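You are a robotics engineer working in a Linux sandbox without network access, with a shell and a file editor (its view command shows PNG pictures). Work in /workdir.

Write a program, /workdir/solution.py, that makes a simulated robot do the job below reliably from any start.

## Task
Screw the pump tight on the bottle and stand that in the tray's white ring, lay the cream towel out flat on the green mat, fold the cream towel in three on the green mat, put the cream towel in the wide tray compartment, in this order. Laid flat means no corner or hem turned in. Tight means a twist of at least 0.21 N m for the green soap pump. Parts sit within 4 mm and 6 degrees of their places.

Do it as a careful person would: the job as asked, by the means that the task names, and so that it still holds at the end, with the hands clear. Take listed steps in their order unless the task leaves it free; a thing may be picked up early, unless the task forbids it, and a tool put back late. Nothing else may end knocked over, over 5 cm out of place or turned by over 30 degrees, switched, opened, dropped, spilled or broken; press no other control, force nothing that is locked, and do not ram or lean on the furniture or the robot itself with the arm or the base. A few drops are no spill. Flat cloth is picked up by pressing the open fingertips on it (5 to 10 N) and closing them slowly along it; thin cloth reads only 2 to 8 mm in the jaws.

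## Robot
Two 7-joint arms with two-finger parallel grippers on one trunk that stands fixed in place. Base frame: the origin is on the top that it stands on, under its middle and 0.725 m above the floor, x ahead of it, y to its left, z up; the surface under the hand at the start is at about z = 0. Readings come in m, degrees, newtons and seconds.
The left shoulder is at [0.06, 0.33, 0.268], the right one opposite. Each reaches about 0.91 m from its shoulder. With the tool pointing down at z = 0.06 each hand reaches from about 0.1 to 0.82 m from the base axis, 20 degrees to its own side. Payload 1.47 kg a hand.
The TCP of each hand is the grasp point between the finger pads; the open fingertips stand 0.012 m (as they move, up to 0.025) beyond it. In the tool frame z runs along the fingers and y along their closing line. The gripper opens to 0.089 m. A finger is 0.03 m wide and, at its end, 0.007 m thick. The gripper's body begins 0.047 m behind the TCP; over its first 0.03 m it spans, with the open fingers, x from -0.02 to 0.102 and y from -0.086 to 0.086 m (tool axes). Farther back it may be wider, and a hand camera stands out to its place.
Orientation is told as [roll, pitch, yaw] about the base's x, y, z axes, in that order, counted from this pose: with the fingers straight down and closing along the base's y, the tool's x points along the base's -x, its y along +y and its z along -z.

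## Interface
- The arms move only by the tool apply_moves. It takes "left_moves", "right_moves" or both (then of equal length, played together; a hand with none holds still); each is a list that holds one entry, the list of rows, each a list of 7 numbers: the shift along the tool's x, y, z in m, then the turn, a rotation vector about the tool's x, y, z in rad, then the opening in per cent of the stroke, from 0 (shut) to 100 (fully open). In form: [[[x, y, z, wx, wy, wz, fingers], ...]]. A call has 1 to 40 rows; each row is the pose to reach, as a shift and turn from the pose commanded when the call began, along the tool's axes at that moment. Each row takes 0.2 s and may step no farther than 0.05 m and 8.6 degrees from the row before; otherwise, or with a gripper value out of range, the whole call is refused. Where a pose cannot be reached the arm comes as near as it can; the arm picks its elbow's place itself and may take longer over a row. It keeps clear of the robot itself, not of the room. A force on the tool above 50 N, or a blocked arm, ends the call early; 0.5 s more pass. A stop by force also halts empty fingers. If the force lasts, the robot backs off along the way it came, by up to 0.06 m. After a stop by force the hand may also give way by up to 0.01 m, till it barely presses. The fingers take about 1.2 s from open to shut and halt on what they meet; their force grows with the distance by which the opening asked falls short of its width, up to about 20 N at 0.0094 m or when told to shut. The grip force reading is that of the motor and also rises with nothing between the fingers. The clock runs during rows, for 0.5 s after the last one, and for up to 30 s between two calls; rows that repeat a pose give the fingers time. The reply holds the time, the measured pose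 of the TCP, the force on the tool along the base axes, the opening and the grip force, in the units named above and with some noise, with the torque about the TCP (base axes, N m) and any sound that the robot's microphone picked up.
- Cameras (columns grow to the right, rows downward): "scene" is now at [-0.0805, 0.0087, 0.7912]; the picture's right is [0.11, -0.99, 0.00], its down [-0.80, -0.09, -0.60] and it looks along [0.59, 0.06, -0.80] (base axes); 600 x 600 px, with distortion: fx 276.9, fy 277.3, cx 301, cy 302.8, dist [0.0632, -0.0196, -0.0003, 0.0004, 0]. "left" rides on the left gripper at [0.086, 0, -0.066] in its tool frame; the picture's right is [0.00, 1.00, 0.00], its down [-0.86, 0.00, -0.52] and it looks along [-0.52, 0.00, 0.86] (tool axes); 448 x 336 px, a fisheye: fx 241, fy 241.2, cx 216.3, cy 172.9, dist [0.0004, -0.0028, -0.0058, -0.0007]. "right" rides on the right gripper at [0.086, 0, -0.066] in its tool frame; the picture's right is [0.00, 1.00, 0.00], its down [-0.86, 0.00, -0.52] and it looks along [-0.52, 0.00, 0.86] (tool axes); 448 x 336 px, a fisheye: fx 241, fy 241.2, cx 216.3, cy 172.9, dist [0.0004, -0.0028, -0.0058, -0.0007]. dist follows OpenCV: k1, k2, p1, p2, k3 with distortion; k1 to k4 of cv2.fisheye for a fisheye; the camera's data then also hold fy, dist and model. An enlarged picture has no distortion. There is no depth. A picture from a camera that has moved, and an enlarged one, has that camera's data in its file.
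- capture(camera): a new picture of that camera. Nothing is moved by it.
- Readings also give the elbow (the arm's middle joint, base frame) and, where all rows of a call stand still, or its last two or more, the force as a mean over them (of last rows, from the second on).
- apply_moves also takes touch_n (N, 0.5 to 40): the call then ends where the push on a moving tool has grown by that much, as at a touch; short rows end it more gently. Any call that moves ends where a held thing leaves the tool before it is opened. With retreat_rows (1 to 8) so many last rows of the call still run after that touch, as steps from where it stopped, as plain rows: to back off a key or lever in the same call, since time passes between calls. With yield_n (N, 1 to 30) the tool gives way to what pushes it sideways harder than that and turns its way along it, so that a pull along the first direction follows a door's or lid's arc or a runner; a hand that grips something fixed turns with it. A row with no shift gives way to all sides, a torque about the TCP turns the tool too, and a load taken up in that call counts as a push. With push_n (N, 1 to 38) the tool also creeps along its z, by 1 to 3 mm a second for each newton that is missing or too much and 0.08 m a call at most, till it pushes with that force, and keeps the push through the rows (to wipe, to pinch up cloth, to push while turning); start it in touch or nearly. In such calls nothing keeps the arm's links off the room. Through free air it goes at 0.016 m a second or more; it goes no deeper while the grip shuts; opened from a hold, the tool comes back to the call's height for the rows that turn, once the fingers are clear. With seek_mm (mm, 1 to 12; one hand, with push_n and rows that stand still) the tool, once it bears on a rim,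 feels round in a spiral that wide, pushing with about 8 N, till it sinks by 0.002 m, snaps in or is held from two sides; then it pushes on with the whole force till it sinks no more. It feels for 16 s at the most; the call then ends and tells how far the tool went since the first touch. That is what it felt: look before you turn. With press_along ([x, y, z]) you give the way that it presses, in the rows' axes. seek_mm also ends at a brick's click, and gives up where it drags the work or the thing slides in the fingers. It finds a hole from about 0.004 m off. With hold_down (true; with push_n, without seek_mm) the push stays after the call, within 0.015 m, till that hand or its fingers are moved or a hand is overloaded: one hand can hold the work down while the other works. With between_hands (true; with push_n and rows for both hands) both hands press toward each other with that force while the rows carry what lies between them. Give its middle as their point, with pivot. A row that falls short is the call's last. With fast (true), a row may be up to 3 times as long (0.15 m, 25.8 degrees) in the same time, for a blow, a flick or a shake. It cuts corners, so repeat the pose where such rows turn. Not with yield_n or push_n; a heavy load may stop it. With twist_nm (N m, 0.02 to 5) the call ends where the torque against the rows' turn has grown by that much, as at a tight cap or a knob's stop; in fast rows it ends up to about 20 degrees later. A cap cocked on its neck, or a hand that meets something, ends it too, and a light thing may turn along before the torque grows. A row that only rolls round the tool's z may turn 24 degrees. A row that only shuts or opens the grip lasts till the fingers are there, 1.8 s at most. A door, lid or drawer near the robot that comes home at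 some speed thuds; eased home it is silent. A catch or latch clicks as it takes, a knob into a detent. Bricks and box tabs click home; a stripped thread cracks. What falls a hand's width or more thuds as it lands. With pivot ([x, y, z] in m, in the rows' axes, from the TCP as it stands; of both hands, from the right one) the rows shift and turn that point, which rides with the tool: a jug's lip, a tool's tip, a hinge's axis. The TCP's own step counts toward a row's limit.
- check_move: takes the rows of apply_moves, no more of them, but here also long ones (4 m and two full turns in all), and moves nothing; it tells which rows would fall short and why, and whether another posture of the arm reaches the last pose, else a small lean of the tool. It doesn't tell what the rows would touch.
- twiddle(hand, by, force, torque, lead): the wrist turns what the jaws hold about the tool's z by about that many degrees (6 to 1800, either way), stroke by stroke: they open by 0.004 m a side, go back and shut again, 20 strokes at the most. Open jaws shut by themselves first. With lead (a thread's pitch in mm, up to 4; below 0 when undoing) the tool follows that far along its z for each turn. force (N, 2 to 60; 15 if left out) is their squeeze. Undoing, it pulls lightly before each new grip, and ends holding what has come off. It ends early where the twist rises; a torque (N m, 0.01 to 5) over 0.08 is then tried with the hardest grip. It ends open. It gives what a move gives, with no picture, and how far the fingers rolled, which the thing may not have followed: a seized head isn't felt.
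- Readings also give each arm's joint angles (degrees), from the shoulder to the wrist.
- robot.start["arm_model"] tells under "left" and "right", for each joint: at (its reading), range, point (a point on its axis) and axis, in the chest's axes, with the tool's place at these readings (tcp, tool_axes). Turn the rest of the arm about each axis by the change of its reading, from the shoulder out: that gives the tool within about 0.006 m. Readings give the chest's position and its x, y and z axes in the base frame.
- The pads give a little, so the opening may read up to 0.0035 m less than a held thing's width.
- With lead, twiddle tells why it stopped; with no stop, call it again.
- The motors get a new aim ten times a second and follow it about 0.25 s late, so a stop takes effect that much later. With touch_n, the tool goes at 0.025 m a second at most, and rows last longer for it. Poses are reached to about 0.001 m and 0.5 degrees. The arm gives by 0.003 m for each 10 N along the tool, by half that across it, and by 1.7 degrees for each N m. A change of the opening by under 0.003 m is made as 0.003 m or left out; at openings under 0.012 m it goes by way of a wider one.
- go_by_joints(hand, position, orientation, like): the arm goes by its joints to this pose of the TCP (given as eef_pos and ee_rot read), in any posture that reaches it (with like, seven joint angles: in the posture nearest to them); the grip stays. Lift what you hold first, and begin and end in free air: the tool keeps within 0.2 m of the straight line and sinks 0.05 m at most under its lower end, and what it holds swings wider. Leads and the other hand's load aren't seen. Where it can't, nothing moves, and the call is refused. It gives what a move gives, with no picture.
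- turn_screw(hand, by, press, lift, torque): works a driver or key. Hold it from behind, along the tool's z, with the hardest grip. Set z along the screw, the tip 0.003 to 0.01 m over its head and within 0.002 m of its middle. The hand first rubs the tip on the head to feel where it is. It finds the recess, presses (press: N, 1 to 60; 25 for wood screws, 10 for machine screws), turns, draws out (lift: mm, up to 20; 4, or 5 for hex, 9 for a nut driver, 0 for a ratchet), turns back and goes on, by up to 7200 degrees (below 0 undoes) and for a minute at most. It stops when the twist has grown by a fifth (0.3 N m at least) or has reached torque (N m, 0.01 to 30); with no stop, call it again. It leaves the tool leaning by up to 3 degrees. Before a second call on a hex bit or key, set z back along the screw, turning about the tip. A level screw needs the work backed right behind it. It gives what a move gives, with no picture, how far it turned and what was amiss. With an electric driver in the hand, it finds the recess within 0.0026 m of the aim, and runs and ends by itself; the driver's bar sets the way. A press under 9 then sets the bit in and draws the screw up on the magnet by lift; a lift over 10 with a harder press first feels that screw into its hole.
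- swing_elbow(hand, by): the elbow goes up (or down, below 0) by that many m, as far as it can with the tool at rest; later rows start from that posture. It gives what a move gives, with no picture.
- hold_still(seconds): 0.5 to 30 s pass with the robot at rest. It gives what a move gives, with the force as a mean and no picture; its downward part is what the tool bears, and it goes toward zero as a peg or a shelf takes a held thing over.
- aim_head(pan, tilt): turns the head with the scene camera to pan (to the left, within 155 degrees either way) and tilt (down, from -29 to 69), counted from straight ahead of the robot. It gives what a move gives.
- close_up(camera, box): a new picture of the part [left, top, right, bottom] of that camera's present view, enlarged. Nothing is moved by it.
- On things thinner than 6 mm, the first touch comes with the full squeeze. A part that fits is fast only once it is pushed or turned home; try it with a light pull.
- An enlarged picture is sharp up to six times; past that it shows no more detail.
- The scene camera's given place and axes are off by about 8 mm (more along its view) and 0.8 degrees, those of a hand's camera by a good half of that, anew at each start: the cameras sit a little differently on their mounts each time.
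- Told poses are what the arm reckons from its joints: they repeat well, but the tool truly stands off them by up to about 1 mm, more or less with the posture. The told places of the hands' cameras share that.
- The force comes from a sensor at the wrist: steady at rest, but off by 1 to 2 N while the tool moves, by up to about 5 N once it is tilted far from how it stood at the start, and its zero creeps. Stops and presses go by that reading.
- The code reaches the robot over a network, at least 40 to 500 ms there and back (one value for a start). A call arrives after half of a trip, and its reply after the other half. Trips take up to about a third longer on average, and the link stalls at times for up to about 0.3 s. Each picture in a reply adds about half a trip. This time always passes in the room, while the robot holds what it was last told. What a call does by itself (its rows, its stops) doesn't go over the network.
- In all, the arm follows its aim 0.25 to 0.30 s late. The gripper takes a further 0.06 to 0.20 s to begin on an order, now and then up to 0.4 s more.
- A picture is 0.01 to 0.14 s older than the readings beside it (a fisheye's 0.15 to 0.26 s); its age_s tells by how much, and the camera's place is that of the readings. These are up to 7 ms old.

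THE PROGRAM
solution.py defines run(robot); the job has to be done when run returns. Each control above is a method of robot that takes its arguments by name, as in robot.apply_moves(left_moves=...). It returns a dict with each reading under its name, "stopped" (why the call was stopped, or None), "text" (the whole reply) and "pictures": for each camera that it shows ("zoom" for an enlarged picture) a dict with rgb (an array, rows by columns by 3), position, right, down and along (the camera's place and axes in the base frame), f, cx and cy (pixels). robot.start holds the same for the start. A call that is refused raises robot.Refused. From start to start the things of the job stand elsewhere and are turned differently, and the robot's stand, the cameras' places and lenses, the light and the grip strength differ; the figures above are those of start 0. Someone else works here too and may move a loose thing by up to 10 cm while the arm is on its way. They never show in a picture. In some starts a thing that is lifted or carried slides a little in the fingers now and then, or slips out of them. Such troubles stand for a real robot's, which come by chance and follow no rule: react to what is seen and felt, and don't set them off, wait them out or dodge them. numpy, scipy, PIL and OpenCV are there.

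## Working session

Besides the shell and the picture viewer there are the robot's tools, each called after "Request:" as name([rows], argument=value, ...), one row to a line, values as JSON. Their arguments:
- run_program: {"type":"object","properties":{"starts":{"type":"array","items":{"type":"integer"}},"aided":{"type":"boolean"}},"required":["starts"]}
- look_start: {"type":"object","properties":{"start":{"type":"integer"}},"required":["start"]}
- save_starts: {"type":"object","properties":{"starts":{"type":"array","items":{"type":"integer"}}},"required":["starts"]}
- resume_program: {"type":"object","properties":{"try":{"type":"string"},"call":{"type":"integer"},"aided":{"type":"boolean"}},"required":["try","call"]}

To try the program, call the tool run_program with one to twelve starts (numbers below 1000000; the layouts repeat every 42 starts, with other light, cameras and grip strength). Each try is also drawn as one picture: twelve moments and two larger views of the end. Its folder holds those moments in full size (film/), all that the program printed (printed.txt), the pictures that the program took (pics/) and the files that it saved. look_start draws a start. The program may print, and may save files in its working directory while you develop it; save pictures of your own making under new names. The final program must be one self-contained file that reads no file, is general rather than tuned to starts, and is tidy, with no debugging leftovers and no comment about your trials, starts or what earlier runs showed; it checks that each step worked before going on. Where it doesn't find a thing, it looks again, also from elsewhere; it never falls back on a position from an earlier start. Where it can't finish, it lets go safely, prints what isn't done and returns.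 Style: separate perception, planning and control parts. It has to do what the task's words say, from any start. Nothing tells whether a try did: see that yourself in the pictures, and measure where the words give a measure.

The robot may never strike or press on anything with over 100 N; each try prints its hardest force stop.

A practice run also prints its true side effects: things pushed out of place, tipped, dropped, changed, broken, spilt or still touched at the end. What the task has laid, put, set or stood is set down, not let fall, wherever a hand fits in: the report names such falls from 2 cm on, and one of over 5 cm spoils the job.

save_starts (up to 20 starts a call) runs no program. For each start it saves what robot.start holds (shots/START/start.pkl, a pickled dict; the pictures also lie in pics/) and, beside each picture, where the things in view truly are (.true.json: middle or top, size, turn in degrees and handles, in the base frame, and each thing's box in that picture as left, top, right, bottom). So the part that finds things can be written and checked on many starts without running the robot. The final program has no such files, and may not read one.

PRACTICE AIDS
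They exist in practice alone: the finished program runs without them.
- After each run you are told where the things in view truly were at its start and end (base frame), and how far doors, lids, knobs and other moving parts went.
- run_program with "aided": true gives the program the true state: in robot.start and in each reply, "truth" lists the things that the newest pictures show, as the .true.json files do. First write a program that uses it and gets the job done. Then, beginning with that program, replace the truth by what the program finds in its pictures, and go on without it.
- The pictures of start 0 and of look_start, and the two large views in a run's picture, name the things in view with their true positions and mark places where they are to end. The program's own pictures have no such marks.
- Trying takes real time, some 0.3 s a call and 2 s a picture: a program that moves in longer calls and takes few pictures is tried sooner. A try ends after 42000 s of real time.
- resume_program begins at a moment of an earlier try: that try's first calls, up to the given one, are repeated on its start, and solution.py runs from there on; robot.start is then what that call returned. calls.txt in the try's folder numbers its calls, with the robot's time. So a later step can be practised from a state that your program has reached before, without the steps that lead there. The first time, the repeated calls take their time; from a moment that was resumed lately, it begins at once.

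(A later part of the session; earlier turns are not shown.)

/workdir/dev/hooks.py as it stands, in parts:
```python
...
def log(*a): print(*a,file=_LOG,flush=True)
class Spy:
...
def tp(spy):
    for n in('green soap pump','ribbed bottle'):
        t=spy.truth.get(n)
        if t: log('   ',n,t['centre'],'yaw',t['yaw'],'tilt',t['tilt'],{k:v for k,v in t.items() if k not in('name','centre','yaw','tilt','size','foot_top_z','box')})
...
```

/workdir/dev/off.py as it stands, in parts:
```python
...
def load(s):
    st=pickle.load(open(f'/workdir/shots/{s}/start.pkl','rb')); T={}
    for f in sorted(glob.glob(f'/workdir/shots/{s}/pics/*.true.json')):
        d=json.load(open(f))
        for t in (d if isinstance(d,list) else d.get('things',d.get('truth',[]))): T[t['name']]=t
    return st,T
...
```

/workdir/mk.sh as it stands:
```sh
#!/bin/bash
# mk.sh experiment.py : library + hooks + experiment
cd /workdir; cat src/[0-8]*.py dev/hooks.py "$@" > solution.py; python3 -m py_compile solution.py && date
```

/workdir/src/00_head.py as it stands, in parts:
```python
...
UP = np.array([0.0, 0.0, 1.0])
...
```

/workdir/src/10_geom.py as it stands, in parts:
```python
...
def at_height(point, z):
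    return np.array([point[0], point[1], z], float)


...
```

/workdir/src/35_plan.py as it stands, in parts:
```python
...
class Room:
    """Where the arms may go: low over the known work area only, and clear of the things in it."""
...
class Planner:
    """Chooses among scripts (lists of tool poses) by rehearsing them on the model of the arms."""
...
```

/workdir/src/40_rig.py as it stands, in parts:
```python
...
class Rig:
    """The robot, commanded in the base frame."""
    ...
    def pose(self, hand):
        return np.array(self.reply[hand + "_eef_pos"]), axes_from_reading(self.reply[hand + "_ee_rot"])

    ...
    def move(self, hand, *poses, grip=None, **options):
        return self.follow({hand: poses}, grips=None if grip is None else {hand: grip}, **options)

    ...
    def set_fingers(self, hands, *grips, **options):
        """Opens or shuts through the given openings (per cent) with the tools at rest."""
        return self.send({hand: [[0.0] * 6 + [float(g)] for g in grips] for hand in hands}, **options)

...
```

```bash
cd /workdir; grep -E "SURVEY|NOTE|TWIST|handover|REFUSED|>>|Error|File" runs/012_start0/log.txt | cut -c1-230 | tail -40; tail -32 runs/012_start0/log.txt | cut -c1-230
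```

```text
SURVEY mat  -0.4   0.1   0.0 tray   1.5  -1.4  -0.1
NOTE before insertion None
NOTE above None
      >> ["stopped in row 5 (right hand): the force on the tool changed by as much as was asked; the commanded pose now lies on the row's line, as far along as the tool got"]
      >> ["stopped in row 5 (right hand): the force on the tool changed by as much as was asked; the commanded pose now lies on the row's line, as far along as the tool got"]
      >> ["stopped in row 5 (right hand): the force on the tool changed by as much as was asked; the commanded pose now lies on the row's line, as far along as the tool got"]
      >> ["stopped in row 4 (right hand): the force on the tool changed by as much as was asked; the commanded pose now lies on the row's line, as far along as the tool got"]
      >> ["stopped in row 5 (right hand): the force on the tool changed by as much as was asked; the commanded pose now lies on the row's line, as far along as the tool got"]
      >> ["stopped in row 5 (right hand): the force on the tool changed by as much as was asked; the commanded pose now lies on the row's line, as far along as the tool got"]
      >> ["stopped in row 5 (right hand): the force on the tool changed by as much as was asked; the commanded pose now lies on the row's line, as far along as the tool got"]
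      >> ["stopped in row 5 (right hand): the force on the tool changed by as much as was asked; the commanded pose now lies on the row's line, as far along as the tool got"]
      >> ["stopped in row 5 (right hand): the force on the tool changed by as much as was asked; the commanded pose now lies on the row's line, as far along as the tool got"]
      >> ["stopped in row 4 (right hand): the force on the tool changed by as much as was asked; the commanded pose now lies on the row's line, as far along as the tool got"]
      >> ["stopped in row 5 (right hand): the force on the tool changed by as much as was asked; the commanded pose now lies on the row's line, as far along as the tool got"]
      >> ["stopped in row 4 (right hand): the force on the tool changed by as much as was asked; the commanded pose now lies on the row's line, as far along as the tool got"]
      >> ["stopped in row 4 (right hand): the force on the tool changed by as much as was asked; the commanded pose now lies on the row's line, as far along as the tool got"]
NOTE felt False
NOTE released None
  File "solution.py", line 1374, in run
  File "solution.py", line 1354, in exp_pump
AttributeError: 'P_' object has no attribute 'nozzle'
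#76 apply {'touch_n': 2.2} t=112.1/475 r p=[0.4963,-0.1753,0.1106] r=[0.8,70.0,-104.4] F=[-1.7,-0.1,-0.9] T=[0.27,-0.17,-0.22] g=0.0289/19.7
      >> ["stopped in row 4 (right hand): the force on the tool changed by as much as was asked; the commanded pose now lies on the row's line, as far along as the tool got"]
#77 apply  t=113.0/481 r p=[0.4963,-0.1753,0.1147] r=[1.4,69.6,-103.4] F=[-1.4,-0.1,-2.3] T=[0.3,-0.15,-0.18] g=0.0289/19.8
#78 apply  t=114.0/487 r p=[0.4962,-0.1822,0.1148] r=[0.8,70.0,-104.4] F=[-1.4,0.1,-2.4] T=[0.3,-0.16,-0.19] g=0.0289/19.6
#79 apply {'touch_n': 2.2} t=115.8/496 r p=[0.4964,-0.181,0.1107] r=[0.9,70.1,-104.4] F=[-1.6,0.0,-1.6] T=[0.33,-0.17,-0.2] g=0.0289/19.6
      >> ["stopped in row 5 (right hand): the force on the tool changed by as much as was asked; the commanded pose now lies on the row's line, as far along as the tool got"]
#80 apply  t=116.8/500 r p=[0.4953,-0.1822,0.1147] r=[2.1,70.2,-102.7] F=[-1.5,-0.1,-2.1] T=[0.28,-0.15,-0.2] g=0.0289/19.9
#81 apply  t=117.7/504 r p=[0.4943,-0.1767,0.1158] r=[0.8,70.1,-104.5] F=[-1.7,-0.1,-2.3] T=[0.3,-0.17,-0.23] g=0.0289/20.3
#82 apply {'touch_n': 2.2} t=119.3/509 r p=[0.4944,-0.1769,0.1105] r=[0.8,70.1,-104.5] F=[-1.7,-0.1,-1.2] T=[0.26,-0.16,-0.22] g=0.0289/19.7
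      >> ["stopped in row 4 (right hand): the force on the tool changed by as much as was asked; the commanded pose now lies on the row's line, as far along as the tool got"]
#83 apply  t=120.4/516 r p=[0.4932,-0.177,0.1151] r=[1.3,69.6,-103.4] F=[-1.6,-0.2,-2.4] T=[0.33,-0.18,-0.23] g=0.0289/19.7
#84 apply  t=121.3/522 r p=[0.4978,-0.1798,0.1143] r=[0.6,70.0,-104.6] F=[-1.8,-0.1,-2.2] T=[0.28,-0.18,-0.25] g=0.0289/20.2
#85 apply {'touch_n': 2.2} t=122.9/532 r p=[0.4992,-0.1791,0.1105] r=[0.7,70.1,-104.5] F=[-1.7,-0.3,-1.9] T=[0.32,-0.15,-0.19] g=0.0289/19.8
      >> ["stopped in row 4 (right hand): the force on the tool changed by as much as was asked; the commanded pose now lies on the row's line, as far along as the tool got"]
#86 apply  t=123.9/536 r p=[0.4981,-0.18,0.115] r=[2.1,70.2,-103.3] F=[-1.6,0.2,-2.1] T=[0.27,-0.16,-0.22] g=0.0289/20.0
NOTE felt False
    green soap pump [0.502, -0.167, 0.076] yaw 5.0 tilt 0 {}
    ribbed bottle [0.5, -0.164, 0.051] yaw 77.0 tilt 0 {}
#87 apply  t=125.9/545 r p=[0.498,-0.18,0.115] r=[2.0,70.2,-102.8] F=[-1.7,0.0,-2.2] T=[0.3,-0.17,-0.22] g=0.0622/0.0
#88 apply  t=127.7/553 r p=[0.4797,-0.2361,0.2106] r=[1.4,69.7,-103.9] F=[-1.5,-0.2,-2.2] T=[0.31,-0.16,-0.2] g=0.0622/0.1
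NOTE released None
    green soap pump [0.442, -0.133, 0.033] yaw 10.0 tilt 88 {}
    ribbed bottle [0.453, -0.141, 0.033] yaw 56.0 tilt 88 {}
Traceback (most recent call last):
  File "solution.py", line 1374, in run
    try: survey(spy,rig,eyes); exp_pump(spy,rig,eyes,var)
                               ~~~~~~~~^^^^^^^^^^^^^^^^^^
  File "solution.py", line 1354, in exp_pump
    plan=rig.begin(hand,D.screw_plans(hand,pump.collar,pump.nozzle)); rig.set_fingers([hand],100,100); eyes.picture(hand,pump.collar,0.07)
                                                       ^^^^^^^^^^^
AttributeError: 'P_' object has no attribute 'nozzle'
```

```bash
cd /workdir; for s in 1 11 29 2; do echo == $s; grep -E "SURVEY|NOTE|TWIST|handover|REFUSED|>>|Error|File" runs/012_start$s/log.txt | cut -c1-200 | tail -36; done
```

```text
== 1
      >> ["stopped in row 5 (right hand): the force on the tool changed by as much as was asked; the commanded pose now lies on the row's line, as far along as the tool got"]
      >> ["stopped in row 5 (right hand): the force on the tool changed by as much as was asked; the commanded pose now lies on the row's line, as far along as the tool got"]
      >> ["stopped in row 4 (right hand): the force on the tool changed by as much as was asked; the commanded pose now lies on the row's line, as far along as the tool got"]
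      >> ["stopped in row 4 (right hand): the force on the tool changed by as much as was asked; the commanded pose now lies on the row's line, as far along as the tool got"]
      >> ["stopped in row 4 (right hand): the force on the tool changed by as much as was asked; the commanded pose now lies on the row's line, as far along as the tool got"]
      >> ["stopped in row 7 (right hand): the force on the tool changed by as much as was asked; the commanded pose now lies on the row's line, as far along as the tool got"]
NOTE felt True
NOTE released None
NOTE stroke (179.70052907995074, np.float64(0.0016999999999999932), np.float64(0.0016999999999999932))
NOTE stroke (180.09789905346884, np.float64(0.0012000000000000066), np.float64(0.0029))
NOTE stroke (179.69965231483854, np.float64(0.0010000000000000009), np.float64(0.0039000000000000007))
NOTE stroke (180.10000000000002, np.float64(0.0011000000000000038), np.float64(0.0050000000000000044))
NOTE stroke (180.30262119612735, np.float64(0.00010000000000000286), np.float64(0.005100000000000007))
handover [ 0.6061 -0.1497  0.22  ] 345 10.431672519210496
NOTE lifted None
NOTE held None
      >> ['stopped in row 3 (right hand): the torque grew by the amount asked; the commanded pose is now the measured one']
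NOTE snug (5.297213586056742, np.float64(-0.43))
TWIST 3.4 0.03 -0.26 89.0 -122.0
TWIST 3.7 0.09000000000000002 -0.27 85.0 -123.0
TWIST 3.9 0.21999999999999997 -0.39 82.0 -123.0
TWIST 3.6 0.27999999999999997 -0.46 78.0 -123.0
TWIST 4.1 0.31 -0.46 74.0 -123.0
TWIST 4.3 0.21000000000000002 -0.34 73.0 -123.0
TWIST 3.8 0.32 -0.41 73.0 -123.0
TWIST 4.2 0.06 -0.13 74.0 -123.0
TWIST 4.0 0.12 -0.2 74.0 -123.0
TWIST 4.1 0.08000000000000002 -0.14 74.0 -123.0
TWIST 4.1 0.01999999999999999 -0.06 75.0 -122.0
TWIST 3.9 -0.08 0.01 76.0 -121.0
TWIST 3.8 -0.27 0.04 76.0 -120.0
TWIST 3.9 -0.14 -0.02 76.0 -120.0
NOTE tight None
NOTE over ring None
      >> ["stopped in row 6 (right hand): the force on the tool changed by as much as was asked; the commanded pose now lies on the row's line, as far along as the tool got"]
NOTE down None
== 11
      >> ["stopped in row 5 (left hand): the force on the tool changed by as much as was asked; the commanded pose now lies on the row's line, as far along as the tool got"]
      >> ["stopped in row 4 (left hand): the force on the tool changed by as much as was asked; the commanded pose now lies on the row's line, as far along as the tool got"]
      >> ["stopped in row 4 (left hand): the force on the tool changed by as much as was asked; the commanded pose now lies on the row's line, as far along as the tool got"]
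      >> ["stopped in row 5 (left hand): the force on the tool changed by as much as was asked; the commanded pose now lies on the row's line, as far along as the tool got"]
      >> ["stopped in row 4 (left hand): the force on the tool changed by as much as was asked; the commanded pose now lies on the row's line, as far along as the tool got"]
      >> ["stopped in row 4 (left hand): the force on the tool changed by as much as was asked; the commanded pose now lies on the row's line, as far along as the tool got"]
      >> ["stopped in row 4 (left hand): the force on the tool changed by as much as was asked; the commanded pose now lies on the row's line, as far along as the tool got"]
NOTE felt False
NOTE released None
NOTE stroke (179.59861655301643, np.float64(0.0016999999999999932), np.float64(0.0016999999999999932))
NOTE stroke (180.0998240959442, np.float64(0.001899999999999999), np.float64(0.003599999999999992))
NOTE stroke (179.59861352393085, np.float64(0.001799999999999996), np.float64(0.005399999999999988))
NOTE stroke (179.80000792524874, np.float64(0.0007999999999999952), np.float64(0.006199999999999983))
handover [ 0.1908 -0.0639  0.22  ] 120 10.837754143959948
NOTE lifted None
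NOTE held None
      >> ['stopped in row 2 (left hand): the torque grew by the amount asked; the commanded pose is now the measured one']
NOTE snug (2.3001708930513445, np.float64(-0.11))
TWIST 3.4 0.19 -0.15 -170.0 -16.0
TWIST 4.0 0.03 0.01 -174.0 -16.0
TWIST 3.8 0.29000000000000004 -0.25 -178.0 -16.0
TWIST 3.6 0.02 0.08 179.0 -16.0
TWIST 3.9 0.18 -0.22 175.0 -17.0
TWIST 3.6 0.05 0.0 172.0 -17.0
TWIST 3.7 0.5 -0.41 170.0 -17.0
TWIST 4.2 0.44 -0.43 171.0 -17.0
TWIST 3.5 0.4 -0.33 171.0 -17.0
TWIST 4.2 0.41000000000000003 -0.39 171.0 -17.0
TWIST 3.8 0.47000000000000003 -0.43 170.0 -17.0
TWIST 3.6 0.49 -0.42 170.0 -18.0
TWIST 3.9 0.42000000000000004 -0.39 170.0 -17.0
TWIST 3.9 0.46 -0.41 170.0 -18.0
NOTE tight None
NOTE over ring None
      >> ["stopped in row 9 (left hand): the force on the tool changed by as much as was asked; the commanded pose now lies on the row's line, as far along as the tool got"]
NOTE down None
== 29
SURVEY mat  -0.2  -0.0  -0.1 tray  -0.8  -6.5  -0.6
NOTE before insertion None
NOTE above None
      >> ["stopped in row 7 (right hand): the force on the tool changed by as much as was asked; the commanded pose now lies on the row's line, as far along as the tool got"]
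NOTE felt True
NOTE released None
NOTE stroke (180.00069813311848, np.float64(0.001899999999999999), np.float64(0.001899999999999999))
NOTE stroke (179.80069356489548, np.float64(0.001899999999999999), np.float64(0.003799999999999998))
NOTE stroke (180.0005236032947, np.float64(0.001999999999999988), np.float64(0.005799999999999986))
NOTE stroke (179.7999996953847, np.float64(-0.00020000000000000573), np.float64(0.00559999999999998))
handover [ 0.3782 -0.3705  0.22  ] 270 10.471990909683177
NOTE lifted None
NOTE held None
      >> ['stopped in row 2 (right hand): the torque grew by the amount asked; the commanded pose is now the measured one']
NOTE snug (2.0000257688694205, np.float64(-0.16999999999999998))
TWIST 3.6 0.2 -0.29 -166.0 -25.0
TWIST 3.9 0.26 -0.35 -170.0 -25.0
TWIST 4.3 0.3 -0.4 -174.0 -25.0
TWIST 4.0 0.34 -0.4 -178.0 -25.0
NOTE tight None
NOTE over ring None
      >> ["stopped in row 10 (right hand): the force on the tool changed by as much as was asked; the commanded pose now lies on the row's line, as far along as the tool got"]
NOTE down None
== 2
SURVEY mat  -0.5   0.5   0.0 tray  -0.9  -5.1  -0.4
NOTE before insertion None
NOTE above None
      >> ["stopped in row 7 (right hand): the force on the tool changed by as much as was asked; the commanded pose now lies on the row's line, as far along as the tool got"]
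NOTE felt True
NOTE released None
NOTE stroke (179.80069630966545, np.float64(0.001799999999999996), np.float64(0.001799999999999996))
NOTE stroke (179.70209162811932, np.float64(0.0015000000000000013), np.float64(0.0032999999999999974))
NOTE stroke (180.3006976618143, np.float64(0.001700000000000007), np.float64(0.0050000000000000044))
NOTE stroke (179.90069828384634, np.float64(0.00020000000000000573), np.float64(0.00520000000000001))
handover [ 0.3784 -0.2567  0.22  ] 270 10.540290318019757
NOTE lifted None
NOTE held None
      >> ['stopped in row 2 (right hand): the torque grew by the amount asked; the commanded pose is now the measured one']
NOTE snug (1.799444542881588, np.float64(-0.11))
TWIST 3.4 0.2 -0.33 15.0 146.0
TWIST 4.1 0.26 -0.35 11.0 146.0
TWIST 3.8 0.31 -0.42 7.0 146.0
TWIST 3.9 0.38 -0.52 3.0 146.0
NOTE tight None
NOTE over ring None
      >> ["stopped in row 11 (right hand): the force on the tool changed by as much as was asked; the commanded pose now lies on the row's line, as far along as the tool got"]
NOTE down None
```

```bash
cd /workdir; sed -n '/before insertion/,/#62/p' runs/012_start0/log.txt | cut -c1-200 | grep -v ">>" | head -30; echo; sed -n '/before insertion/,/released/p' runs/012_start29/log.txt | cut -c1-200 | grep -v ">>"; echo;  sed -n '/before insertion/,/released/p' runs/012_start11/log.txt | cut -c1-200 | grep -v ">>" | head -16
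```

```text
NOTE before insertion None
    green soap pump [0.484, -0.223, 0.171] yaw 5.0 tilt 0 {}
    ribbed bottle [0.5, -0.164, 0.051] yaw 77.0 tilt 0 {}
#47 apply  t=76.3/302 r p=[0.4967,-0.1783,0.12] r=[2.0,70.4,-103.1] F=[-1.5,-0.1,-2.3] T=[0.29,-0.16,-0.22] g=0.0289/20.0
NOTE above None
    green soap pump [0.5, -0.165, 0.081] yaw 5.0 tilt 0 {}
    ribbed bottle [0.5, -0.164, 0.051] yaw 77.0 tilt 0 {}
#48 apply  t=77.3/307 r p=[0.4953,-0.1783,0.1151] r=[0.6,69.7,-104.5] F=[-1.4,-0.1,-2.5] T=[0.32,-0.16,-0.19] g=0.0289/19.3
#49 apply {'touch_n': 2.2} t=79.0/315 r p=[0.4961,-0.1783,0.1107] r=[1.2,69.9,-103.9] F=[-1.5,0.1,-1.5] T=[0.35,-0.2,-0.25] g=0.0289/19.8
#50 apply  t=80.0/319 r p=[0.4959,-0.1784,0.1145] r=[1.1,69.9,-104.0] F=[-1.5,-0.1,-2.4] T=[0.32,-0.17,-0.21] g=0.0289/20.6
#51 apply  t=81.0/324 r p=[0.498,-0.1785,0.1152] r=[1.2,69.9,-103.9] F=[-1.5,-0.1,-2.2] T=[0.28,-0.16,-0.21] g=0.0289/19.8
#52 apply {'touch_n': 2.2} t=82.7/331 r p=[0.4982,-0.1782,0.1106] r=[0.4,70.3,-104.6] F=[-1.5,-0.4,-1.5] T=[0.28,-0.14,-0.19] g=0.0289/19.3
#53 apply  t=83.7/336 r p=[0.4976,-0.1783,0.115] r=[1.0,69.8,-104.0] F=[-1.6,-0.2,-2.1] T=[0.29,-0.16,-0.21] g=0.0289/20.1
#54 apply  t=84.7/340 r p=[0.4945,-0.1789,0.1149] r=[2.5,70.0,-102.7] F=[-1.4,0.0,-2.1] T=[0.27,-0.15,-0.2] g=0.0289/19.8
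#55 apply {'touch_n': 2.2} t=86.4/350 r p=[0.4945,-0.1784,0.1107] r=[2.1,70.1,-103.0] F=[-1.9,-0.2,-1.2] T=[0.29,-0.17,-0.23] g=0.0289/20.2
#56 apply  t=87.4/354 r p=[0.4945,-0.1787,0.1148] r=[0.8,69.9,-104.2] F=[-1.8,-0.3,-2.1] T=[0.29,-0.17,-0.22] g=0.0289/19.9
#57 apply  t=88.4/358 r p=[0.4959,-0.1765,0.1143] r=[0.6,69.9,-104.3] F=[-1.6,0.0,-2.5] T=[0.32,-0.17,-0.22] g=0.0289/19.8
#58 apply {'touch_n': 2.2} t=90.0/365 r p=[0.4976,-0.1765,0.1105] r=[0.7,69.9,-104.3] F=[-1.6,-0.5,-1.7] T=[0.32,-0.16,-0.21] g=0.0289/20.2
#59 apply  t=91.0/371 r p=[0.4963,-0.1777,0.115] r=[0.7,69.9,-104.3] F=[-1.5,-0.2,-2.3] T=[0.31,-0.16,-0.2] g=0.0289/20.0
#60 apply  t=92.0/377 r p=[0.4952,-0.1797,0.115] r=[2.1,70.1,-103.0] F=[-1.7,-0.3,-2.2] T=[0.3,-0.17,-0.22] g=0.0289/19.9
#61 apply {'touch_n': 2.2} t=93.7/386 r p=[0.4956,-0.1793,0.1106] r=[2.1,70.1,-103.0] F=[-2.0,-0.3,-0.8] T=[0.27,-0.16,-0.23] g=0.0289/19.5
#62 apply  t=94.7/391 r p=[0.4954,-0.1793,0.1148] r=[0.7,69.9,-104.3] F=[-1.6,-0.1,-2.3] T=[0.3,-0.17,-0.22] g=0.0289/19.6

NOTE before insertion None
    green soap pump [0.354, -0.51, 0.171] yaw -161.0 tilt 0 {}
    ribbed bottle [0.354, -0.57, 0.051] yaw 178.0 tilt 0 {}
#47 apply  t=71.8/242 r p=[0.3545,-0.5552,0.1192] r=[-0.4,70.0,89.8] F=[1.5,-0.9,2.4] T=[0.36,0.0,-0.2] g=0.0289/28.1
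NOTE above None
    green soap pump [0.355, -0.57, 0.08] yaw -161.0 tilt 0 {}
    ribbed bottle [0.354, -0.57, 0.051] yaw 178.0 tilt 0 {}
#48 apply  t=72.6/245 r p=[0.3533,-0.554,0.1154] r=[-0.4,70.0,89.4] F=[1.8,-0.7,2.4] T=[0.37,0.02,-0.25] g=0.0289/27.8
#49 apply {'touch_n': 2.2} t=74.9/257 r p=[0.3547,-0.5546,0.1045] r=[0.2,69.8,90.3] F=[1.8,-0.7,2.9] T=[0.38,-0.01,-0.23] g=0.0289/27.6
NOTE felt True
    green soap pump [0.355, -0.569, 0.065] yaw -161.0 tilt 0 {}
    ribbed bottle [0.355, -0.569, 0.051] yaw 178.0 tilt 0 {}
#50 apply  t=77.1/266 r p=[0.3546,-0.5545,0.1044] r=[0.2,69.8,90.2] F=[1.6,-1.0,2.2] T=[0.33,0.01,-0.22] g=0.0627/0.1
#51 apply  t=78.8/271 r p=[0.3539,-0.4937,0.209] r=[0.2,69.6,90.3] F=[1.6,-0.8,2.0] T=[0.3,0.02,-0.22] g=0.0627/0.0
NOTE released None

NOTE before insertion None
    green soap pump [0.233, -0.021, 0.171] yaw 153.0 tilt 1 {}
    ribbed bottle [0.191, -0.063, 0.051] yaw 171.0 tilt 0 {}
#48 apply  t=73.0/297 l p=[0.2018,-0.0529,0.1194] r=[-0.1,70.1,45.0] F=[-0.2,0.7,-1.6] T=[-0.22,0.14,0.1] g=0.0288/28.4
NOTE above None
    green soap pump [0.192, -0.063, 0.081] yaw 153.0 tilt 0 {}
    ribbed bottle [0.191, -0.063, 0.051] yaw 171.0 tilt 0 {}
#49 apply  t=73.8/302 l p=[0.2009,-0.052,0.1147] r=[0.0,70.1,45.1] F=[0.0,0.2,-1.9] T=[-0.22,0.17,0.03] g=0.0288/27.6
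#50 apply {'touch_n': 2.2} t=75.3/311 l p=[0.2014,-0.0523,0.1106] r=[-0.3,70.1,44.8] F=[0.0,0.7,-1.5] T=[-0.3,0.2,0.1] g=0.0288/28.2
#51 apply  t=76.2/317 l p=[0.2007,-0.0528,0.1152] r=[-0.9,70.6,44.2] F=[-0.2,0.8,-1.8] T=[-0.26,0.17,0.11] g=0.0288/28.2
#52 apply  t=77.0/322 l p=[0.2034,-0.052,0.115] r=[-0.1,70.2,45.0] F=[-0.5,0.8,-1.9] T=[-0.26,0.16,0.13] g=0.0288/27.7
#53 apply {'touch_n': 2.2} t=78.5/330 l p=[0.2032,-0.0529,0.1107] r=[0.0,70.2,45.0] F=[-0.4,1.1,-1.1] T=[-0.27,0.18,0.16] g=0.0288/28.0
#54 apply  t=79.4/336 l p=[0.203,-0.0527,0.1146] r=[0.0,70.1,45.1] F=[-0.6,0.9,-2.1] T=[-0.28,0.16,0.15] g=0.0288/27.5
#55 apply  t=80.2/340 l p=[0.1992,-0.0526,0.115] r=[-1.2,69.9,43.4] F=[-1.1,1.0,-1.9] T=[-0.27,0.13,0.21] g=0.0288/28.3
#56 apply {'touch_n': 2.2} t=81.8/348 l p=[0.2003,-0.0525,0.1106] r=[-2.0,70.3,43.2] F=[-0.3,1.0,-1.3] T=[-0.27,0.16,0.12] g=0.0288/28.4
#57 apply  t=82.6/354 l p=[0.199,-0.052,0.115] r=[0.0,70.1,45.0] F=[-0.5,0.8,-1.9] T=[-0.27,0.15,0.14] g=0.0288/28.1
```

```bash
cd /workdir; sed -n '/NOTE lifted/,$p' runs/012_start1/log.txt | cut -c1-180 | grep -v "^TWIST" | grep -v "hold_" | head -60
```

```text
NOTE lifted None
    green soap pump [0.608, -0.167, 0.171] yaw 97.0 tilt 3 {}
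    ribbed bottle [0.609, -0.167, 0.163] yaw -127.0 tilt 3 {}
#106 close_up {'camera': 'right', 'box': [108, 88, 325, 305]}
#107 capture {'camera': 'left'}
#108 apply  t=168.2/738 l p=[0.602,-0.149,0.1487] r=[105.9,-90.0,-121.0] F=[0.6,-0.2,-0.2] T=[0.02,-0.02,-0.02] g=0.0889/0.0
#109 apply  t=171.1/758 l p=[0.5956,-0.1551,0.1494] r=[86.9,-89.4,-103.1] F=[-4.2,-6.6,0.6] T=[0.33,-0.15,-0.2] g=0.0484/25.0
NOTE held None
    green soap pump [0.61, -0.161, 0.172] yaw 97.0 tilt 5 {}
    ribbed bottle [0.611, -0.16, 0.164] yaw -122.0 tilt 5 {}
#111 apply {'twist_nm': 0.1} t=173.2/772 r p=[0.6079,-0.1445,0.2212] r=[0.6,0.3,-94.9] F=[-1.0,1.4,-0.7] T=[-0.16,-0.12,-0.24] g=0.0288/28.0
      >> ['stopped in row 3 (right hand): the torque grew by the amount asked; the commanded pose is now the measured one']
NOTE snug (5.297213586056742, np.float64(-0.43))
    green soap pump [0.609, -0.161, 0.172] yaw 92.0 tilt 4 {}
    ribbed bottle [0.61, -0.161, 0.164] yaw -121.0 tilt 4 {}
#113 apply  t=175.2/791 r p=[0.6081,-0.1447,0.2212] r=[0.6,0.9,-98.4] F=[1.6,1.3,-1.1] T=[0.09,-0.04,0.28] g=0.0288/28.1
#115 apply  t=177.3/808 r p=[0.6093,-0.1448,0.2214] r=[0.4,1.0,-102.1] F=[2.3,1.5,-1.7] T=[0.16,-0.14,0.34] g=0.0288/27.4
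#117 apply  t=179.4/824 r p=[0.6096,-0.1453,0.2213] r=[0.6,1.4,-106.1] F=[3.0,1.8,-1.5] T=[0.09,-0.2,0.41] g=0.0288/28.0
#119 apply  t=181.5/838 r p=[0.6096,-0.146,0.2212] r=[0.6,1.2,-109.7] F=[4.6,1.0,-1.7] T=[0.23,-0.29,0.47] g=0.0288/28.0
#121 apply  t=183.5/852 r p=[0.6103,-0.1462,0.2214] r=[0.6,1.4,-113.8] F=[5.6,0.0,-2.4] T=[0.21,-0.29,0.5] g=0.0288/27.6
#123 apply  t=185.5/863 r p=[0.6112,-0.1469,0.2213] r=[0.8,1.4,-118.1] F=[6.2,0.4,-3.0] T=[0.19,-0.42,0.45] g=0.0284/28.0
#125 apply  t=187.6/874 r p=[0.6115,-0.1473,0.2217] r=[0.8,1.5,-121.9] F=[8.2,-0.1,-3.2] T=[0.12,-0.53,0.53] g=0.0279/28.2
#127 apply  t=189.6/886 r p=[0.6124,-0.147,0.222] r=[0.9,1.6,-126.1] F=[9.4,0.1,-3.2] T=[0.05,-0.48,0.33] g=0.0273/28.1
#129 apply  t=191.6/900 r p=[0.6126,-0.1479,0.2223] r=[1.0,1.8,-130.3] F=[10.8,-0.1,-4.0] T=[-0.06,-0.54,0.33] g=0.0264/27.8
#131 apply  t=193.7/913 r p=[0.6131,-0.1484,0.222] r=[0.7,1.9,-134.6] F=[11.9,0.0,-3.5] T=[-0.07,-0.6,0.29] g=0.0253/27.5
#133 apply  t=195.7/925 r p=[0.6139,-0.1486,0.2219] r=[0.7,1.8,-138.6] F=[12.8,-0.2,-3.5] T=[-0.08,-0.55,0.22] g=0.024/27.9
#135 apply  t=197.8/943 r p=[0.6137,-0.1489,0.2219] r=[1.0,1.8,-142.6] F=[13.0,-0.2,-3.7] T=[-0.23,-0.55,0.13] g=0.0224/28.0
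#137 apply  t=199.8/956 r p=[0.6129,-0.148,0.222] r=[0.9,1.5,-146.5] F=[11.7,-0.1,-3.2] T=[-0.23,-0.53,0.16] g=0.0211/28.0
#139 apply  t=201.8/969 r p=[0.6107,-0.143,0.2224] r=[-0.4,1.2,-150.6] F=[7.9,4.9,-2.6] T=[0.12,-0.15,0.06] g=0.0092/25.7
#141 apply  t=205.9/989 l p=[0.5859,-0.1622,0.1494] r=[122.7,-88.5,-139.7] F=[0.6,-0.6,0.1] T=[0.03,0.03,0.05] g=0.0889/0.1
#142 apply  t=207.1/993 l p=[0.518,-0.1169,0.1505] r=[-47.9,-89.3,33.4] F=[0.8,-0.3,0.0] T=[0.03,0.0,0.02] g=0.0889/0.1
#143 go_by  t=208.4/998 l p=[0.5184,-0.1169,0.3602] r=[-38.2,-89.2,23.9] F=[0.7,-0.2,-0.1] T=[0.02,-0.01,0.0] g=0.0889/0.0
#144 go_by  t=211.6/1018 l p=[0.3617,0.3299,0.3991] r=[0.1,-0.1,-180.0] F=[0.7,0.3,-0.2] T=[-0.03,0.09,0.0] g=0.0889/0.1
NOTE tight None
    green soap pump [0.593, -0.167, 0.171] yaw 76.0 tilt 16 {}
    ribbed bottle [0.595, -0.167, 0.164] yaw -120.0 tilt 16 {}
#145 apply  t=214.2/1036 r p=[0.5415,0.0193,0.1607] r=[-0.4,1.0,-150.7] F=[-0.3,0.1,-0.1] T=[-0.01,-0.05,0.01] g=0.0092/25.9
#146 capture {'camera': 'right'}
#147 close_up {'camera': 'right', 'box': [136, 116, 296, 276]}
NOTE over ring None
    green soap pump [0.527, -0.003, 0.11] yaw 77.0 tilt 16 {}
    ribbed bottle [0.529, -0.004, 0.103] yaw -120.0 tilt 16 {}
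#148 apply  t=215.7/1047 r p=[0.4979,-0.0047,0.1348] r=[-0.3,0.5,-150.6] F=[-0.5,0.1,-0.5] T=[0.0,-0.08,0.01] g=0.0092/26.0
#149 apply {'touch_n': 2.5} t=217.5/1057 r p=[0.498,-0.004,0.1243] r=[0.0,0.9,-150.6] F=[0.0,0.3,0.6] T=[-0.01,0.0,0.01] g=0.0092/25.4
      >> ["stopped in row 6 (right hand): the force on the tool changed by as much as was asked; the commanded pose now lies on the row's line, as far along as the tool got"]
NOTE down None
    green soap pump [0.484, -0.027, 0.074] yaw 77.0 tilt 16 {}
    ribbed bottle [0.486, -0.027, 0.067] yaw -119.0 tilt 16 {}
#150 apply  t=219.5/1068 r p=[0.4975,-0.0049,0.1239] r=[0.0,0.9,-150.6] F=[0.0,0.3,-0.1] T=[-0.02,0.0,0.01] g=0.0884/0.1
#151 apply  t=221.1/1077 r p=[0.498,-0.0053,0.2446] r=[-0.3,0.9,-150.7] F=[-0.4,0.2,-0.7] T=[-0.01,-0.05,0.0] g=0.0884/0.0
#152 close_up {'camera': 'right', 'box': [148, 53, 285, 190]}
```

View /workdir/runs/012_start1/film.png

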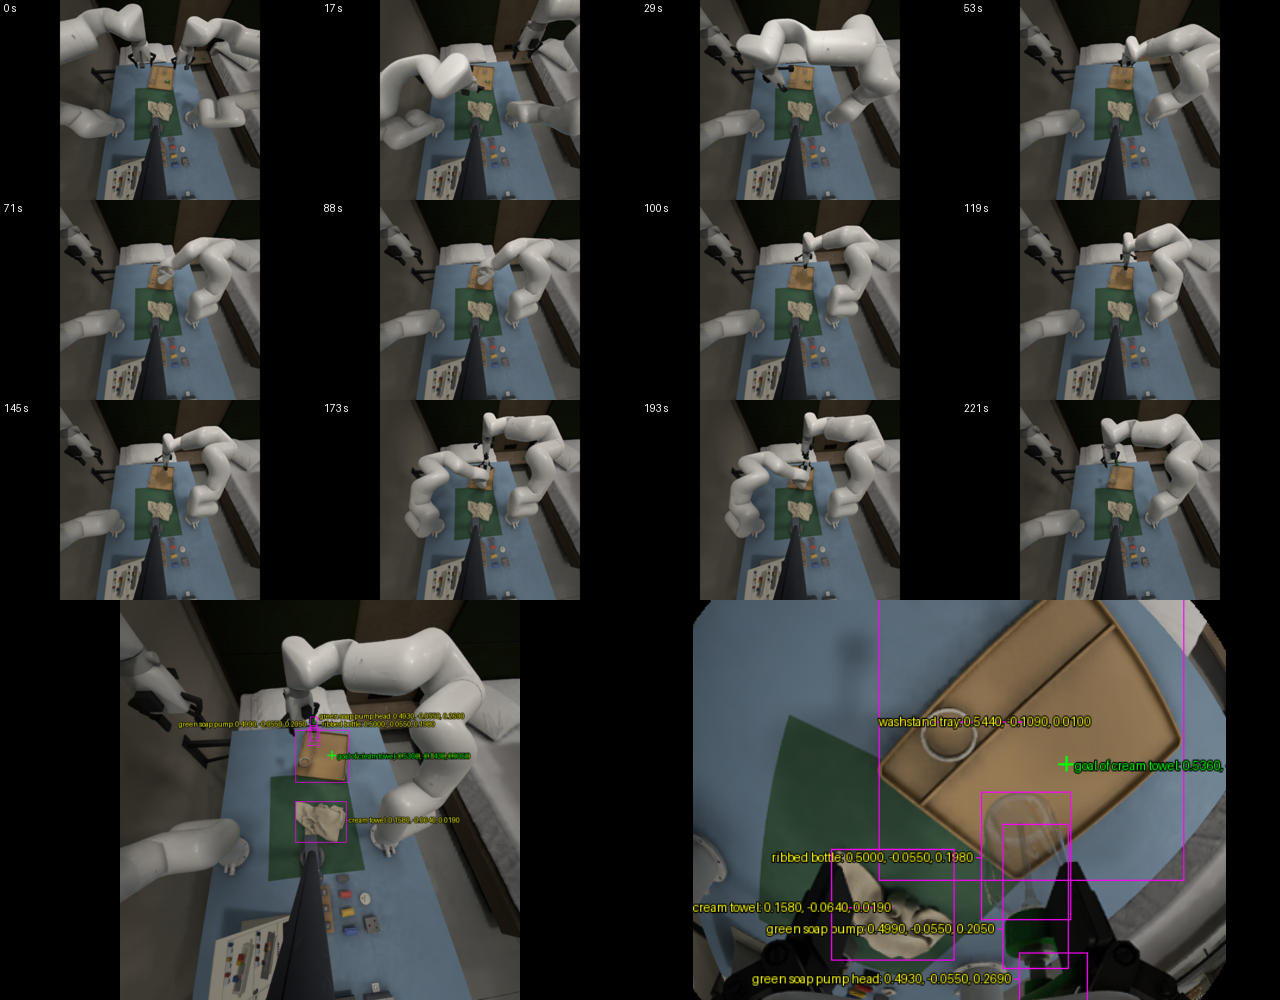

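```bash
cd /workdir; grep -l seek runs/*/*.txt dev/*.py 2>/dev/null; sed -n '/NOTE felt/,/NOTE lifted/p' runs/012_start1/log.txt | cut -c1-190 | grep -v ">>"; for s in 11 29 2; do grep -A2 -E "NOTE (released|stroke|lifted|held|down)" runs/012_start$s/log.txt | grep -E "ribbed" | cut -c1-70 | tr '\n' ';'; echo; done
```

```text
NOTE felt True
    green soap pump [0.606, -0.15, 0.065] yaw -86.0 tilt 0 {}
    ribbed bottle [0.606, -0.15, 0.051] yaw -103.0 tilt 0 {}
#66 apply  t=88.2/388 r p=[0.591,-0.1442,0.1041] r=[0.2,70.1,165.3] F=[0.9,-0.8,-0.3] T=[0.04,0.02,0.08] g=0.0627/0.1
#67 apply  t=89.8/393 r p=[0.5328,-0.1312,0.2106] r=[0.5,70.0,165.5] F=[0.8,-0.9,-0.3] T=[0.04,0.0,0.08] g=0.0627/0.1
NOTE released None
    green soap pump [0.606, -0.15, 0.065] yaw -86.0 tilt 0 {}
    ribbed bottle [0.606, -0.15, 0.051] yaw -103.0 tilt 0 {}
#68 go_by  t=94.6/414 r p=[0.6066,-0.1496,0.2251] r=[-0.1,0.0,-90.0] F=[-0.2,0.0,0.1] T=[0.0,-0.04,-0.01] g=0.0627/0.0
#69 apply  t=96.2/421 r p=[0.6059,-0.1504,0.2249] r=[-0.1,0.0,-90.0] F=[-0.3,0.1,-0.1] T=[-0.01,-0.05,0.01] g=0.0889/0.2
#70 close_up {'camera': 'right', 'box': [139, 66, 294, 221]}
#71 apply  t=97.9/427 r p=[0.6062,-0.1492,0.1151] r=[-0.1,0.0,-90.0] F=[-0.3,0.1,-0.3] T=[0.0,-0.04,0.0] g=0.0889/0.1
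#72 apply  t=99.9/434 r p=[0.6059,-0.1493,0.1148] r=[-0.1,0.0,-90.0] F=[-0.5,0.1,0.0] T=[0.0,-0.08,0.01] g=0.0284/28.4
#73 apply {'push_n': 6} t=100.9/440 r p=[0.6065,-0.1489,0.1148] r=[-0.3,-0.1,-90.0] F=[-3.9,-1.3,8.3] T=[-0.09,0.15,0.01] g=0.0284/27.4
#74 apply {'push_n': 6,'twist_nm': 0.2} t=104.4/467 r p=[0.608,-0.1502,0.1131] r=[-0.5,0.2,90.3] F=[-0.1,-1.3,6.0] T=[-0.09,-0.01,0.04] g=0.0284/27.8
NOTE stroke (179.70052907995074, np.float64(0.0016999999999999932), np.float64(0.0016999999999999932))
    green soap pump [0.609, -0.152, 0.063] yaw 94.0 tilt 0 {}
    ribbed bottle [0.609, -0.152, 0.051] yaw -129.0 tilt 0 {}
#75 apply  t=106.7/476 r p=[0.6076,-0.1501,0.1127] r=[-0.5,0.3,90.3] F=[-0.3,0.2,0.0] T=[-0.02,-0.05,0.01] g=0.0889/0.1
#76 apply  t=109.0/483 r p=[0.6061,-0.1494,0.1085] r=[0.3,-0.2,-90.0] F=[-0.5,0.0,-0.1] T=[0.0,-0.08,0.01] g=0.0889/0.0
#77 apply  t=109.8/487 r p=[0.6062,-0.1491,0.1139] r=[-0.1,0.4,-90.1] F=[-0.4,0.1,-0.1] T=[-0.02,-0.06,0.01] g=0.0889/0.1
#78 apply  t=111.6/497 r p=[0.6063,-0.1493,0.1138] r=[-0.1,0.4,-90.1] F=[-0.4,0.1,0.1] T=[0.0,-0.07,0.0] g=0.0288/27.9
#79 apply {'push_n': 6} t=112.6/504 r p=[0.607,-0.149,0.1136] r=[-0.4,0.3,-90.1] F=[-2.0,-0.9,7.6] T=[-0.06,0.2,0.02] g=0.0288/28.1
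#80 apply {'push_n': 6,'twist_nm': 0.2} t=116.4/531 r p=[0.6071,-0.1481,0.1124] r=[0.2,-0.6,89.8] F=[-1.5,1.4,5.3] T=[0.11,0.0,0.01] g=0.0288/27.8
NOTE stroke (180.09789905346884, np.float64(0.0012000000000000066), np.float64(0.0029))
    green soap pump [0.606, -0.146, 0.062] yaw -86.0 tilt 3 {}
    ribbed bottle [0.606, -0.146, 0.052] yaw -170.0 tilt 3 {}
#81 apply  t=118.7/541 r p=[0.607,-0.1483,0.1123] r=[0.2,-0.7,89.8] F=[-0.4,0.0,-0.3] T=[0.0,-0.06,0.01] g=0.0889/0.1
#82 apply  t=121.1/549 r p=[0.6058,-0.1496,0.1078] r=[-0.1,0.2,-90.1] F=[-0.5,0.1,-0.1] T=[-0.02,-0.08,0.01] g=0.0889/0.1
#83 apply  t=121.9/551 r p=[0.6064,-0.1491,0.1125] r=[-0.1,0.3,-90.2] F=[-0.6,0.1,-0.2] T=[0.0,-0.09,-0.01] g=0.0889/0.1
#84 apply  t=123.7/557 r p=[0.6063,-0.1488,0.1121] r=[-0.2,-0.1,-90.2] F=[-0.4,-0.1,-0.2] T=[0.01,-0.08,0.0] g=0.0288/27.7
#85 apply {'push_n': 6} t=124.7/562 r p=[0.6069,-0.1486,0.1121] r=[-0.2,-0.1,-90.2] F=[-3.7,-0.9,7.7] T=[0.0,0.12,0.0] g=0.0288/28.3
#86 apply {'push_n': 6,'twist_nm': 0.2} t=128.3/582 r p=[0.6108,-0.1497,0.1111] r=[-0.6,0.0,90.1] F=[2.8,-0.8,5.9] T=[-0.15,-0.31,0.04] g=0.0288/28.2
NOTE stroke (179.69965231483854, np.float64(0.0010000000000000009), np.float64(0.0039000000000000007))
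    green soap pump [0.612, -0.155, 0.061] yaw 94.0 tilt 2 {}
    ribbed bottle [0.612, -0.155, 0.052] yaw 121.0 tilt 2 {}
#87 apply  t=130.3/590 r p=[0.6106,-0.15,0.1108] r=[-0.6,0.0,90.1] F=[-0.4,0.1,-0.1] T=[-0.01,-0.07,0.0] g=0.0889/0.2
#88 apply  t=132.7/597 r p=[0.6066,-0.1488,0.1058] r=[-0.1,0.1,-90.3] F=[-0.2,-0.1,0.0] T=[0.02,-0.03,0.0] g=0.0889/0.1
#89 apply  t=133.5/599 r p=[0.6068,-0.1498,0.1109] r=[-0.2,0.1,-89.9] F=[-0.5,0.3,-0.3] T=[-0.03,-0.08,0.01] g=0.0889/0.1
#90 apply  t=135.4/605 r p=[0.6056,-0.1499,0.1106] r=[-0.1,0.1,-90.0] F=[-0.1,0.0,0.1] T=[-0.02,-0.08,0.01] g=0.0297/28.0
#91 apply {'push_n': 6} t=136.4/609 r p=[0.6077,-0.1495,0.1109] r=[0.0,0.0,-90.0] F=[-0.5,-0.5,6.8] T=[-0.11,0.08,0.01] g=0.0293/28.5
#92 apply {'push_n': 6,'twist_nm': 0.2} t=140.2/625 r p=[0.6064,-0.1468,0.1098] r=[0.4,-0.3,89.9] F=[-2.4,0.7,5.4] T=[0.05,0.07,0.0] g=0.0293/29.1
NOTE stroke (180.10000000000002, np.float64(0.0011000000000000038), np.float64(0.0050000000000000044))
    green soap pump [0.605, -0.142, 0.06] yaw -86.0 tilt 4 {}
    ribbed bottle [0.604, -0.142, 0.052] yaw 32.0 tilt 4 {}
#93 apply  t=142.2/631 r p=[0.6057,-0.1465,0.1097] r=[0.3,-0.2,89.9] F=[-0.5,-0.2,-0.1] T=[0.03,-0.07,0.0] g=0.0889/0.0
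#94 apply  t=144.6/637 r p=[0.6058,-0.1492,0.1067] r=[-0.1,-0.3,-90.0] F=[0.0,0.1,0.0] T=[-0.01,-0.01,0.0] g=0.0889/0.0
#95 apply  t=145.4/640 r p=[0.606,-0.1495,0.1093] r=[-0.1,0.2,-90.2] F=[-0.3,0.1,-0.2] T=[-0.01,-0.04,0.0] g=0.0889/0.2
#96 apply  t=147.2/645 r p=[0.606,-0.1495,0.1093] r=[-0.1,0.2,-90.1] F=[-0.3,0.1,0.1] T=[-0.01,-0.02,0.0] g=0.0293/28.2
#97 apply {'push_n': 6} t=148.3/649 r p=[0.6068,-0.1491,0.1092] r=[-0.3,0.2,-90.0] F=[-3.7,-1.1,7.6] T=[0.0,0.2,0.03] g=0.0293/28.0
#98 apply {'push_n': 6,'twist_nm': 0.2} t=151.8/665 r p=[0.6087,-0.1505,0.1091] r=[-0.2,0.3,89.7] F=[0.3,-1.9,6.1] T=[-0.2,-0.09,0.02] g=0.0293/27.7
NOTE stroke (180.30262119612735, np.float64(0.00010000000000000286), np.float64(0.005100000000000007))
    green soap pump [0.61, -0.163, 0.061] yaw 96.0 tilt 5 {}
    ribbed bottle [0.611, -0.164, 0.053] yaw -128.0 tilt 5 {}
#99 apply  t=154.1/671 r p=[0.6085,-0.1504,0.1089] r=[-0.1,0.3,89.6] F=[-0.3,0.1,-0.1] T=[0.0,-0.04,0.0] g=0.0889/0.1
#100 apply  t=156.4/677 r p=[0.6064,-0.1491,0.1044] r=[-0.3,0.1,-89.3] F=[-0.7,0.5,0.0] T=[-0.07,-0.1,0.01] g=0.0889/0.0
#101 apply  t=157.2/679 r p=[0.6056,-0.1496,0.1091] r=[0.0,0.0,-90.2] F=[-0.4,0.3,-0.2] T=[-0.04,-0.06,0.0] g=0.0889/0.0
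#102 apply  t=159.0/685 r p=[0.6061,-0.1497,0.1093] r=[0.0,-0.1,-90.2] F=[-0.5,0.2,0.0] T=[-0.04,-0.02,-0.01] g=0.0293/28.3
handover [ 0.6061 -0.1497  0.22  ] 345 10.431672519210496
#103 go_by  t=160.9/696 l p=[0.362,0.3296,0.4493] r=[0.0,0.1,180.0] F=[0.4,0.1,-0.5] T=[0.0,0.05,0.01] g=0.0889/0.0
#104 go_by  t=164.2/711 l p=[0.5094,-0.1245,0.1485] r=[50.7,-89.9,-65.6] F=[0.4,-0.2,-0.3] T=[0.01,-0.03,0.0] g=0.0889/0.0
#105 apply  t=166.4/725 r p=[0.6059,-0.1496,0.2203] r=[-0.1,0.1,-90.3] F=[-0.2,0.0,-0.3] T=[0.01,-0.03,0.0] g=0.0293/27.7
NOTE lifted None
    ribbed bottle [0.191, -0.065, 0.051] yaw -173.0 tilt 0 {};    ribbed bottle [0.192, -0.067, 0.051] yaw 160.0 tilt 0 {};    ribbed bottle [0.191, -0.064, 0.052] yaw 124.0 tilt 2 {};    ribbed bottle [0.19, -0.067, 0.051] yaw 99.0 tilt 1 {};    ribbed bottle [0.194, -0.067, 0.051] yaw -15.0 tilt 1 {};    ribbed bottle [0.194, -0.065, 0.163] yaw -15.0 tilt 2 {};    ribbed bottle [0.193, -0.065, 0.163] yaw -16.0 tilt 2 {};    ribbed bottle [0.33, 0.054, 0.057] yaw -18.0 tilt 1 {};
    ribbed bottle [0.355, -0.57, 0.051] yaw 178.0 tilt 0 {};    ribbed bottle [0.356, -0.572, 0.051] yaw 169.0 tilt 1 {};    ribbed bottle [0.355, -0.572, 0.051] yaw 160.0 tilt 0 {};    ribbed bottle [0.356, -0.571, 0.051] yaw 152.0 tilt 0 {};    ribbed bottle [0.357, -0.571, 0.051] yaw -24.0 tilt 0 {};    ribbed bottle [0.379, -0.371, 0.162] yaw -25.0 tilt 1 {};    ribbed bottle [0.379, -0.372, 0.162] yaw -25.0 tilt 1 {};    ribbed bottle [0.476, -0.435, 0.056] yaw -26.0 tilt 1 {};
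    ribbed bottle [0.378, -0.256, 0.051] yaw -10.0 tilt 0 {};    ribbed bottle [0.38, -0.256, 0.051] yaw -16.0 tilt 0 {};    ribbed bottle [0.378, -0.258, 0.051] yaw -28.0 tilt 1 {};    ribbed bottle [0.38, -0.255, 0.051] yaw -46.0 tilt 1 {};    ribbed bottle [0.376, -0.257, 0.051] yaw 147.0 tilt 1 {};    ribbed bottle [0.376, -0.257, 0.162] yaw 147.0 tilt 0 {};    ribbed bottle [0.377, -0.258, 0.162] yaw 147.0 tilt 0 {};    ribbed bottle [0.237, -0.373, 0.051] yaw 145.0 tilt 0 {};
```

```bash
cd /workdir; grep -A2 -E "NOTE (felt|released)" runs/012_start11/log.txt | cut -c1-90; sed -n 44,52p runs/012_start0/calls.txt | cut -c1-120
python3 - <<'E'
import pickle
st=pickle.load(open('/workdir/shots/0/start.pkl','rb')); print(st['arm_model']['right']['range'])
E
cat > dev/e9.py <<'E'
def run(robot):
    spy=Spy(robot); pl=Planner(pickle_start(),Room()) if 0 else None; rig=Rig(spy,pl); hand='right'; rig.grip[hand]=0.0
    try:
        p0,R=rig.pose(hand); tp(spy)
        for off in [(0,0),(2,0),(0,2),(-3,0),(0,-3),(2.5,2.5)]:
            T=spy.truth; d=np.array(T['ribbed bottle']['centre'])-np.array(T['green soap pump']['centre']); d[2]=0
            p=rig.pose(hand)[0]+d+np.array([*off,0])/1000
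            rig.move(hand,(at_height(p,0.1125),R),step=0.012); log('TRY',off); tp(spy)
            down=(rig.pose(hand)[1].T@-UP).tolist()
            rig.set_fingers([hand],0,0,push_n=8,seek_mm=5,press_along=down); log('TEXT',rig.reply['text'][-400:]); tp(spy)
            rig.move(hand,(at_height(rig.pose(hand)[0],0.12),R),step=0.008); tp(spy)
    except Exception: log(_tb.format_exc()); print('EXC')
E
./mk.sh dev/e9.py
```

```text
NOTE felt False
    green soap pump [0.193, -0.064, 0.076] yaw 153.0 tilt 0 {}
    ribbed bottle [0.193, -0.063, 0.051] yaw 175.0 tilt 0 {}
--
NOTE released None
    green soap pump [0.191, -0.065, 0.065] yaw -165.0 tilt 0 {}
    ribbed bottle [0.191, -0.065, 0.051] yaw -173.0 tilt 0 {}
44 73.2 s hold_still
45 73.5 s close_up
46 73.8 s close_up
47 76.3 s apply_moves
48 77.3 s apply_moves
49 79.0 s apply_moves
50 80.0 s apply_moves
51 81.0 s apply_moves
52 82.7 s apply_moves
[[-175.0, 175.0], [-116.0, 118.0], [-175.0, 175.0], [-3.0, 181.0], [-175.0, 175.0], [-95.0, 178.0], [-175.0, 175.0]]
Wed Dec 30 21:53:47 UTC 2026
```

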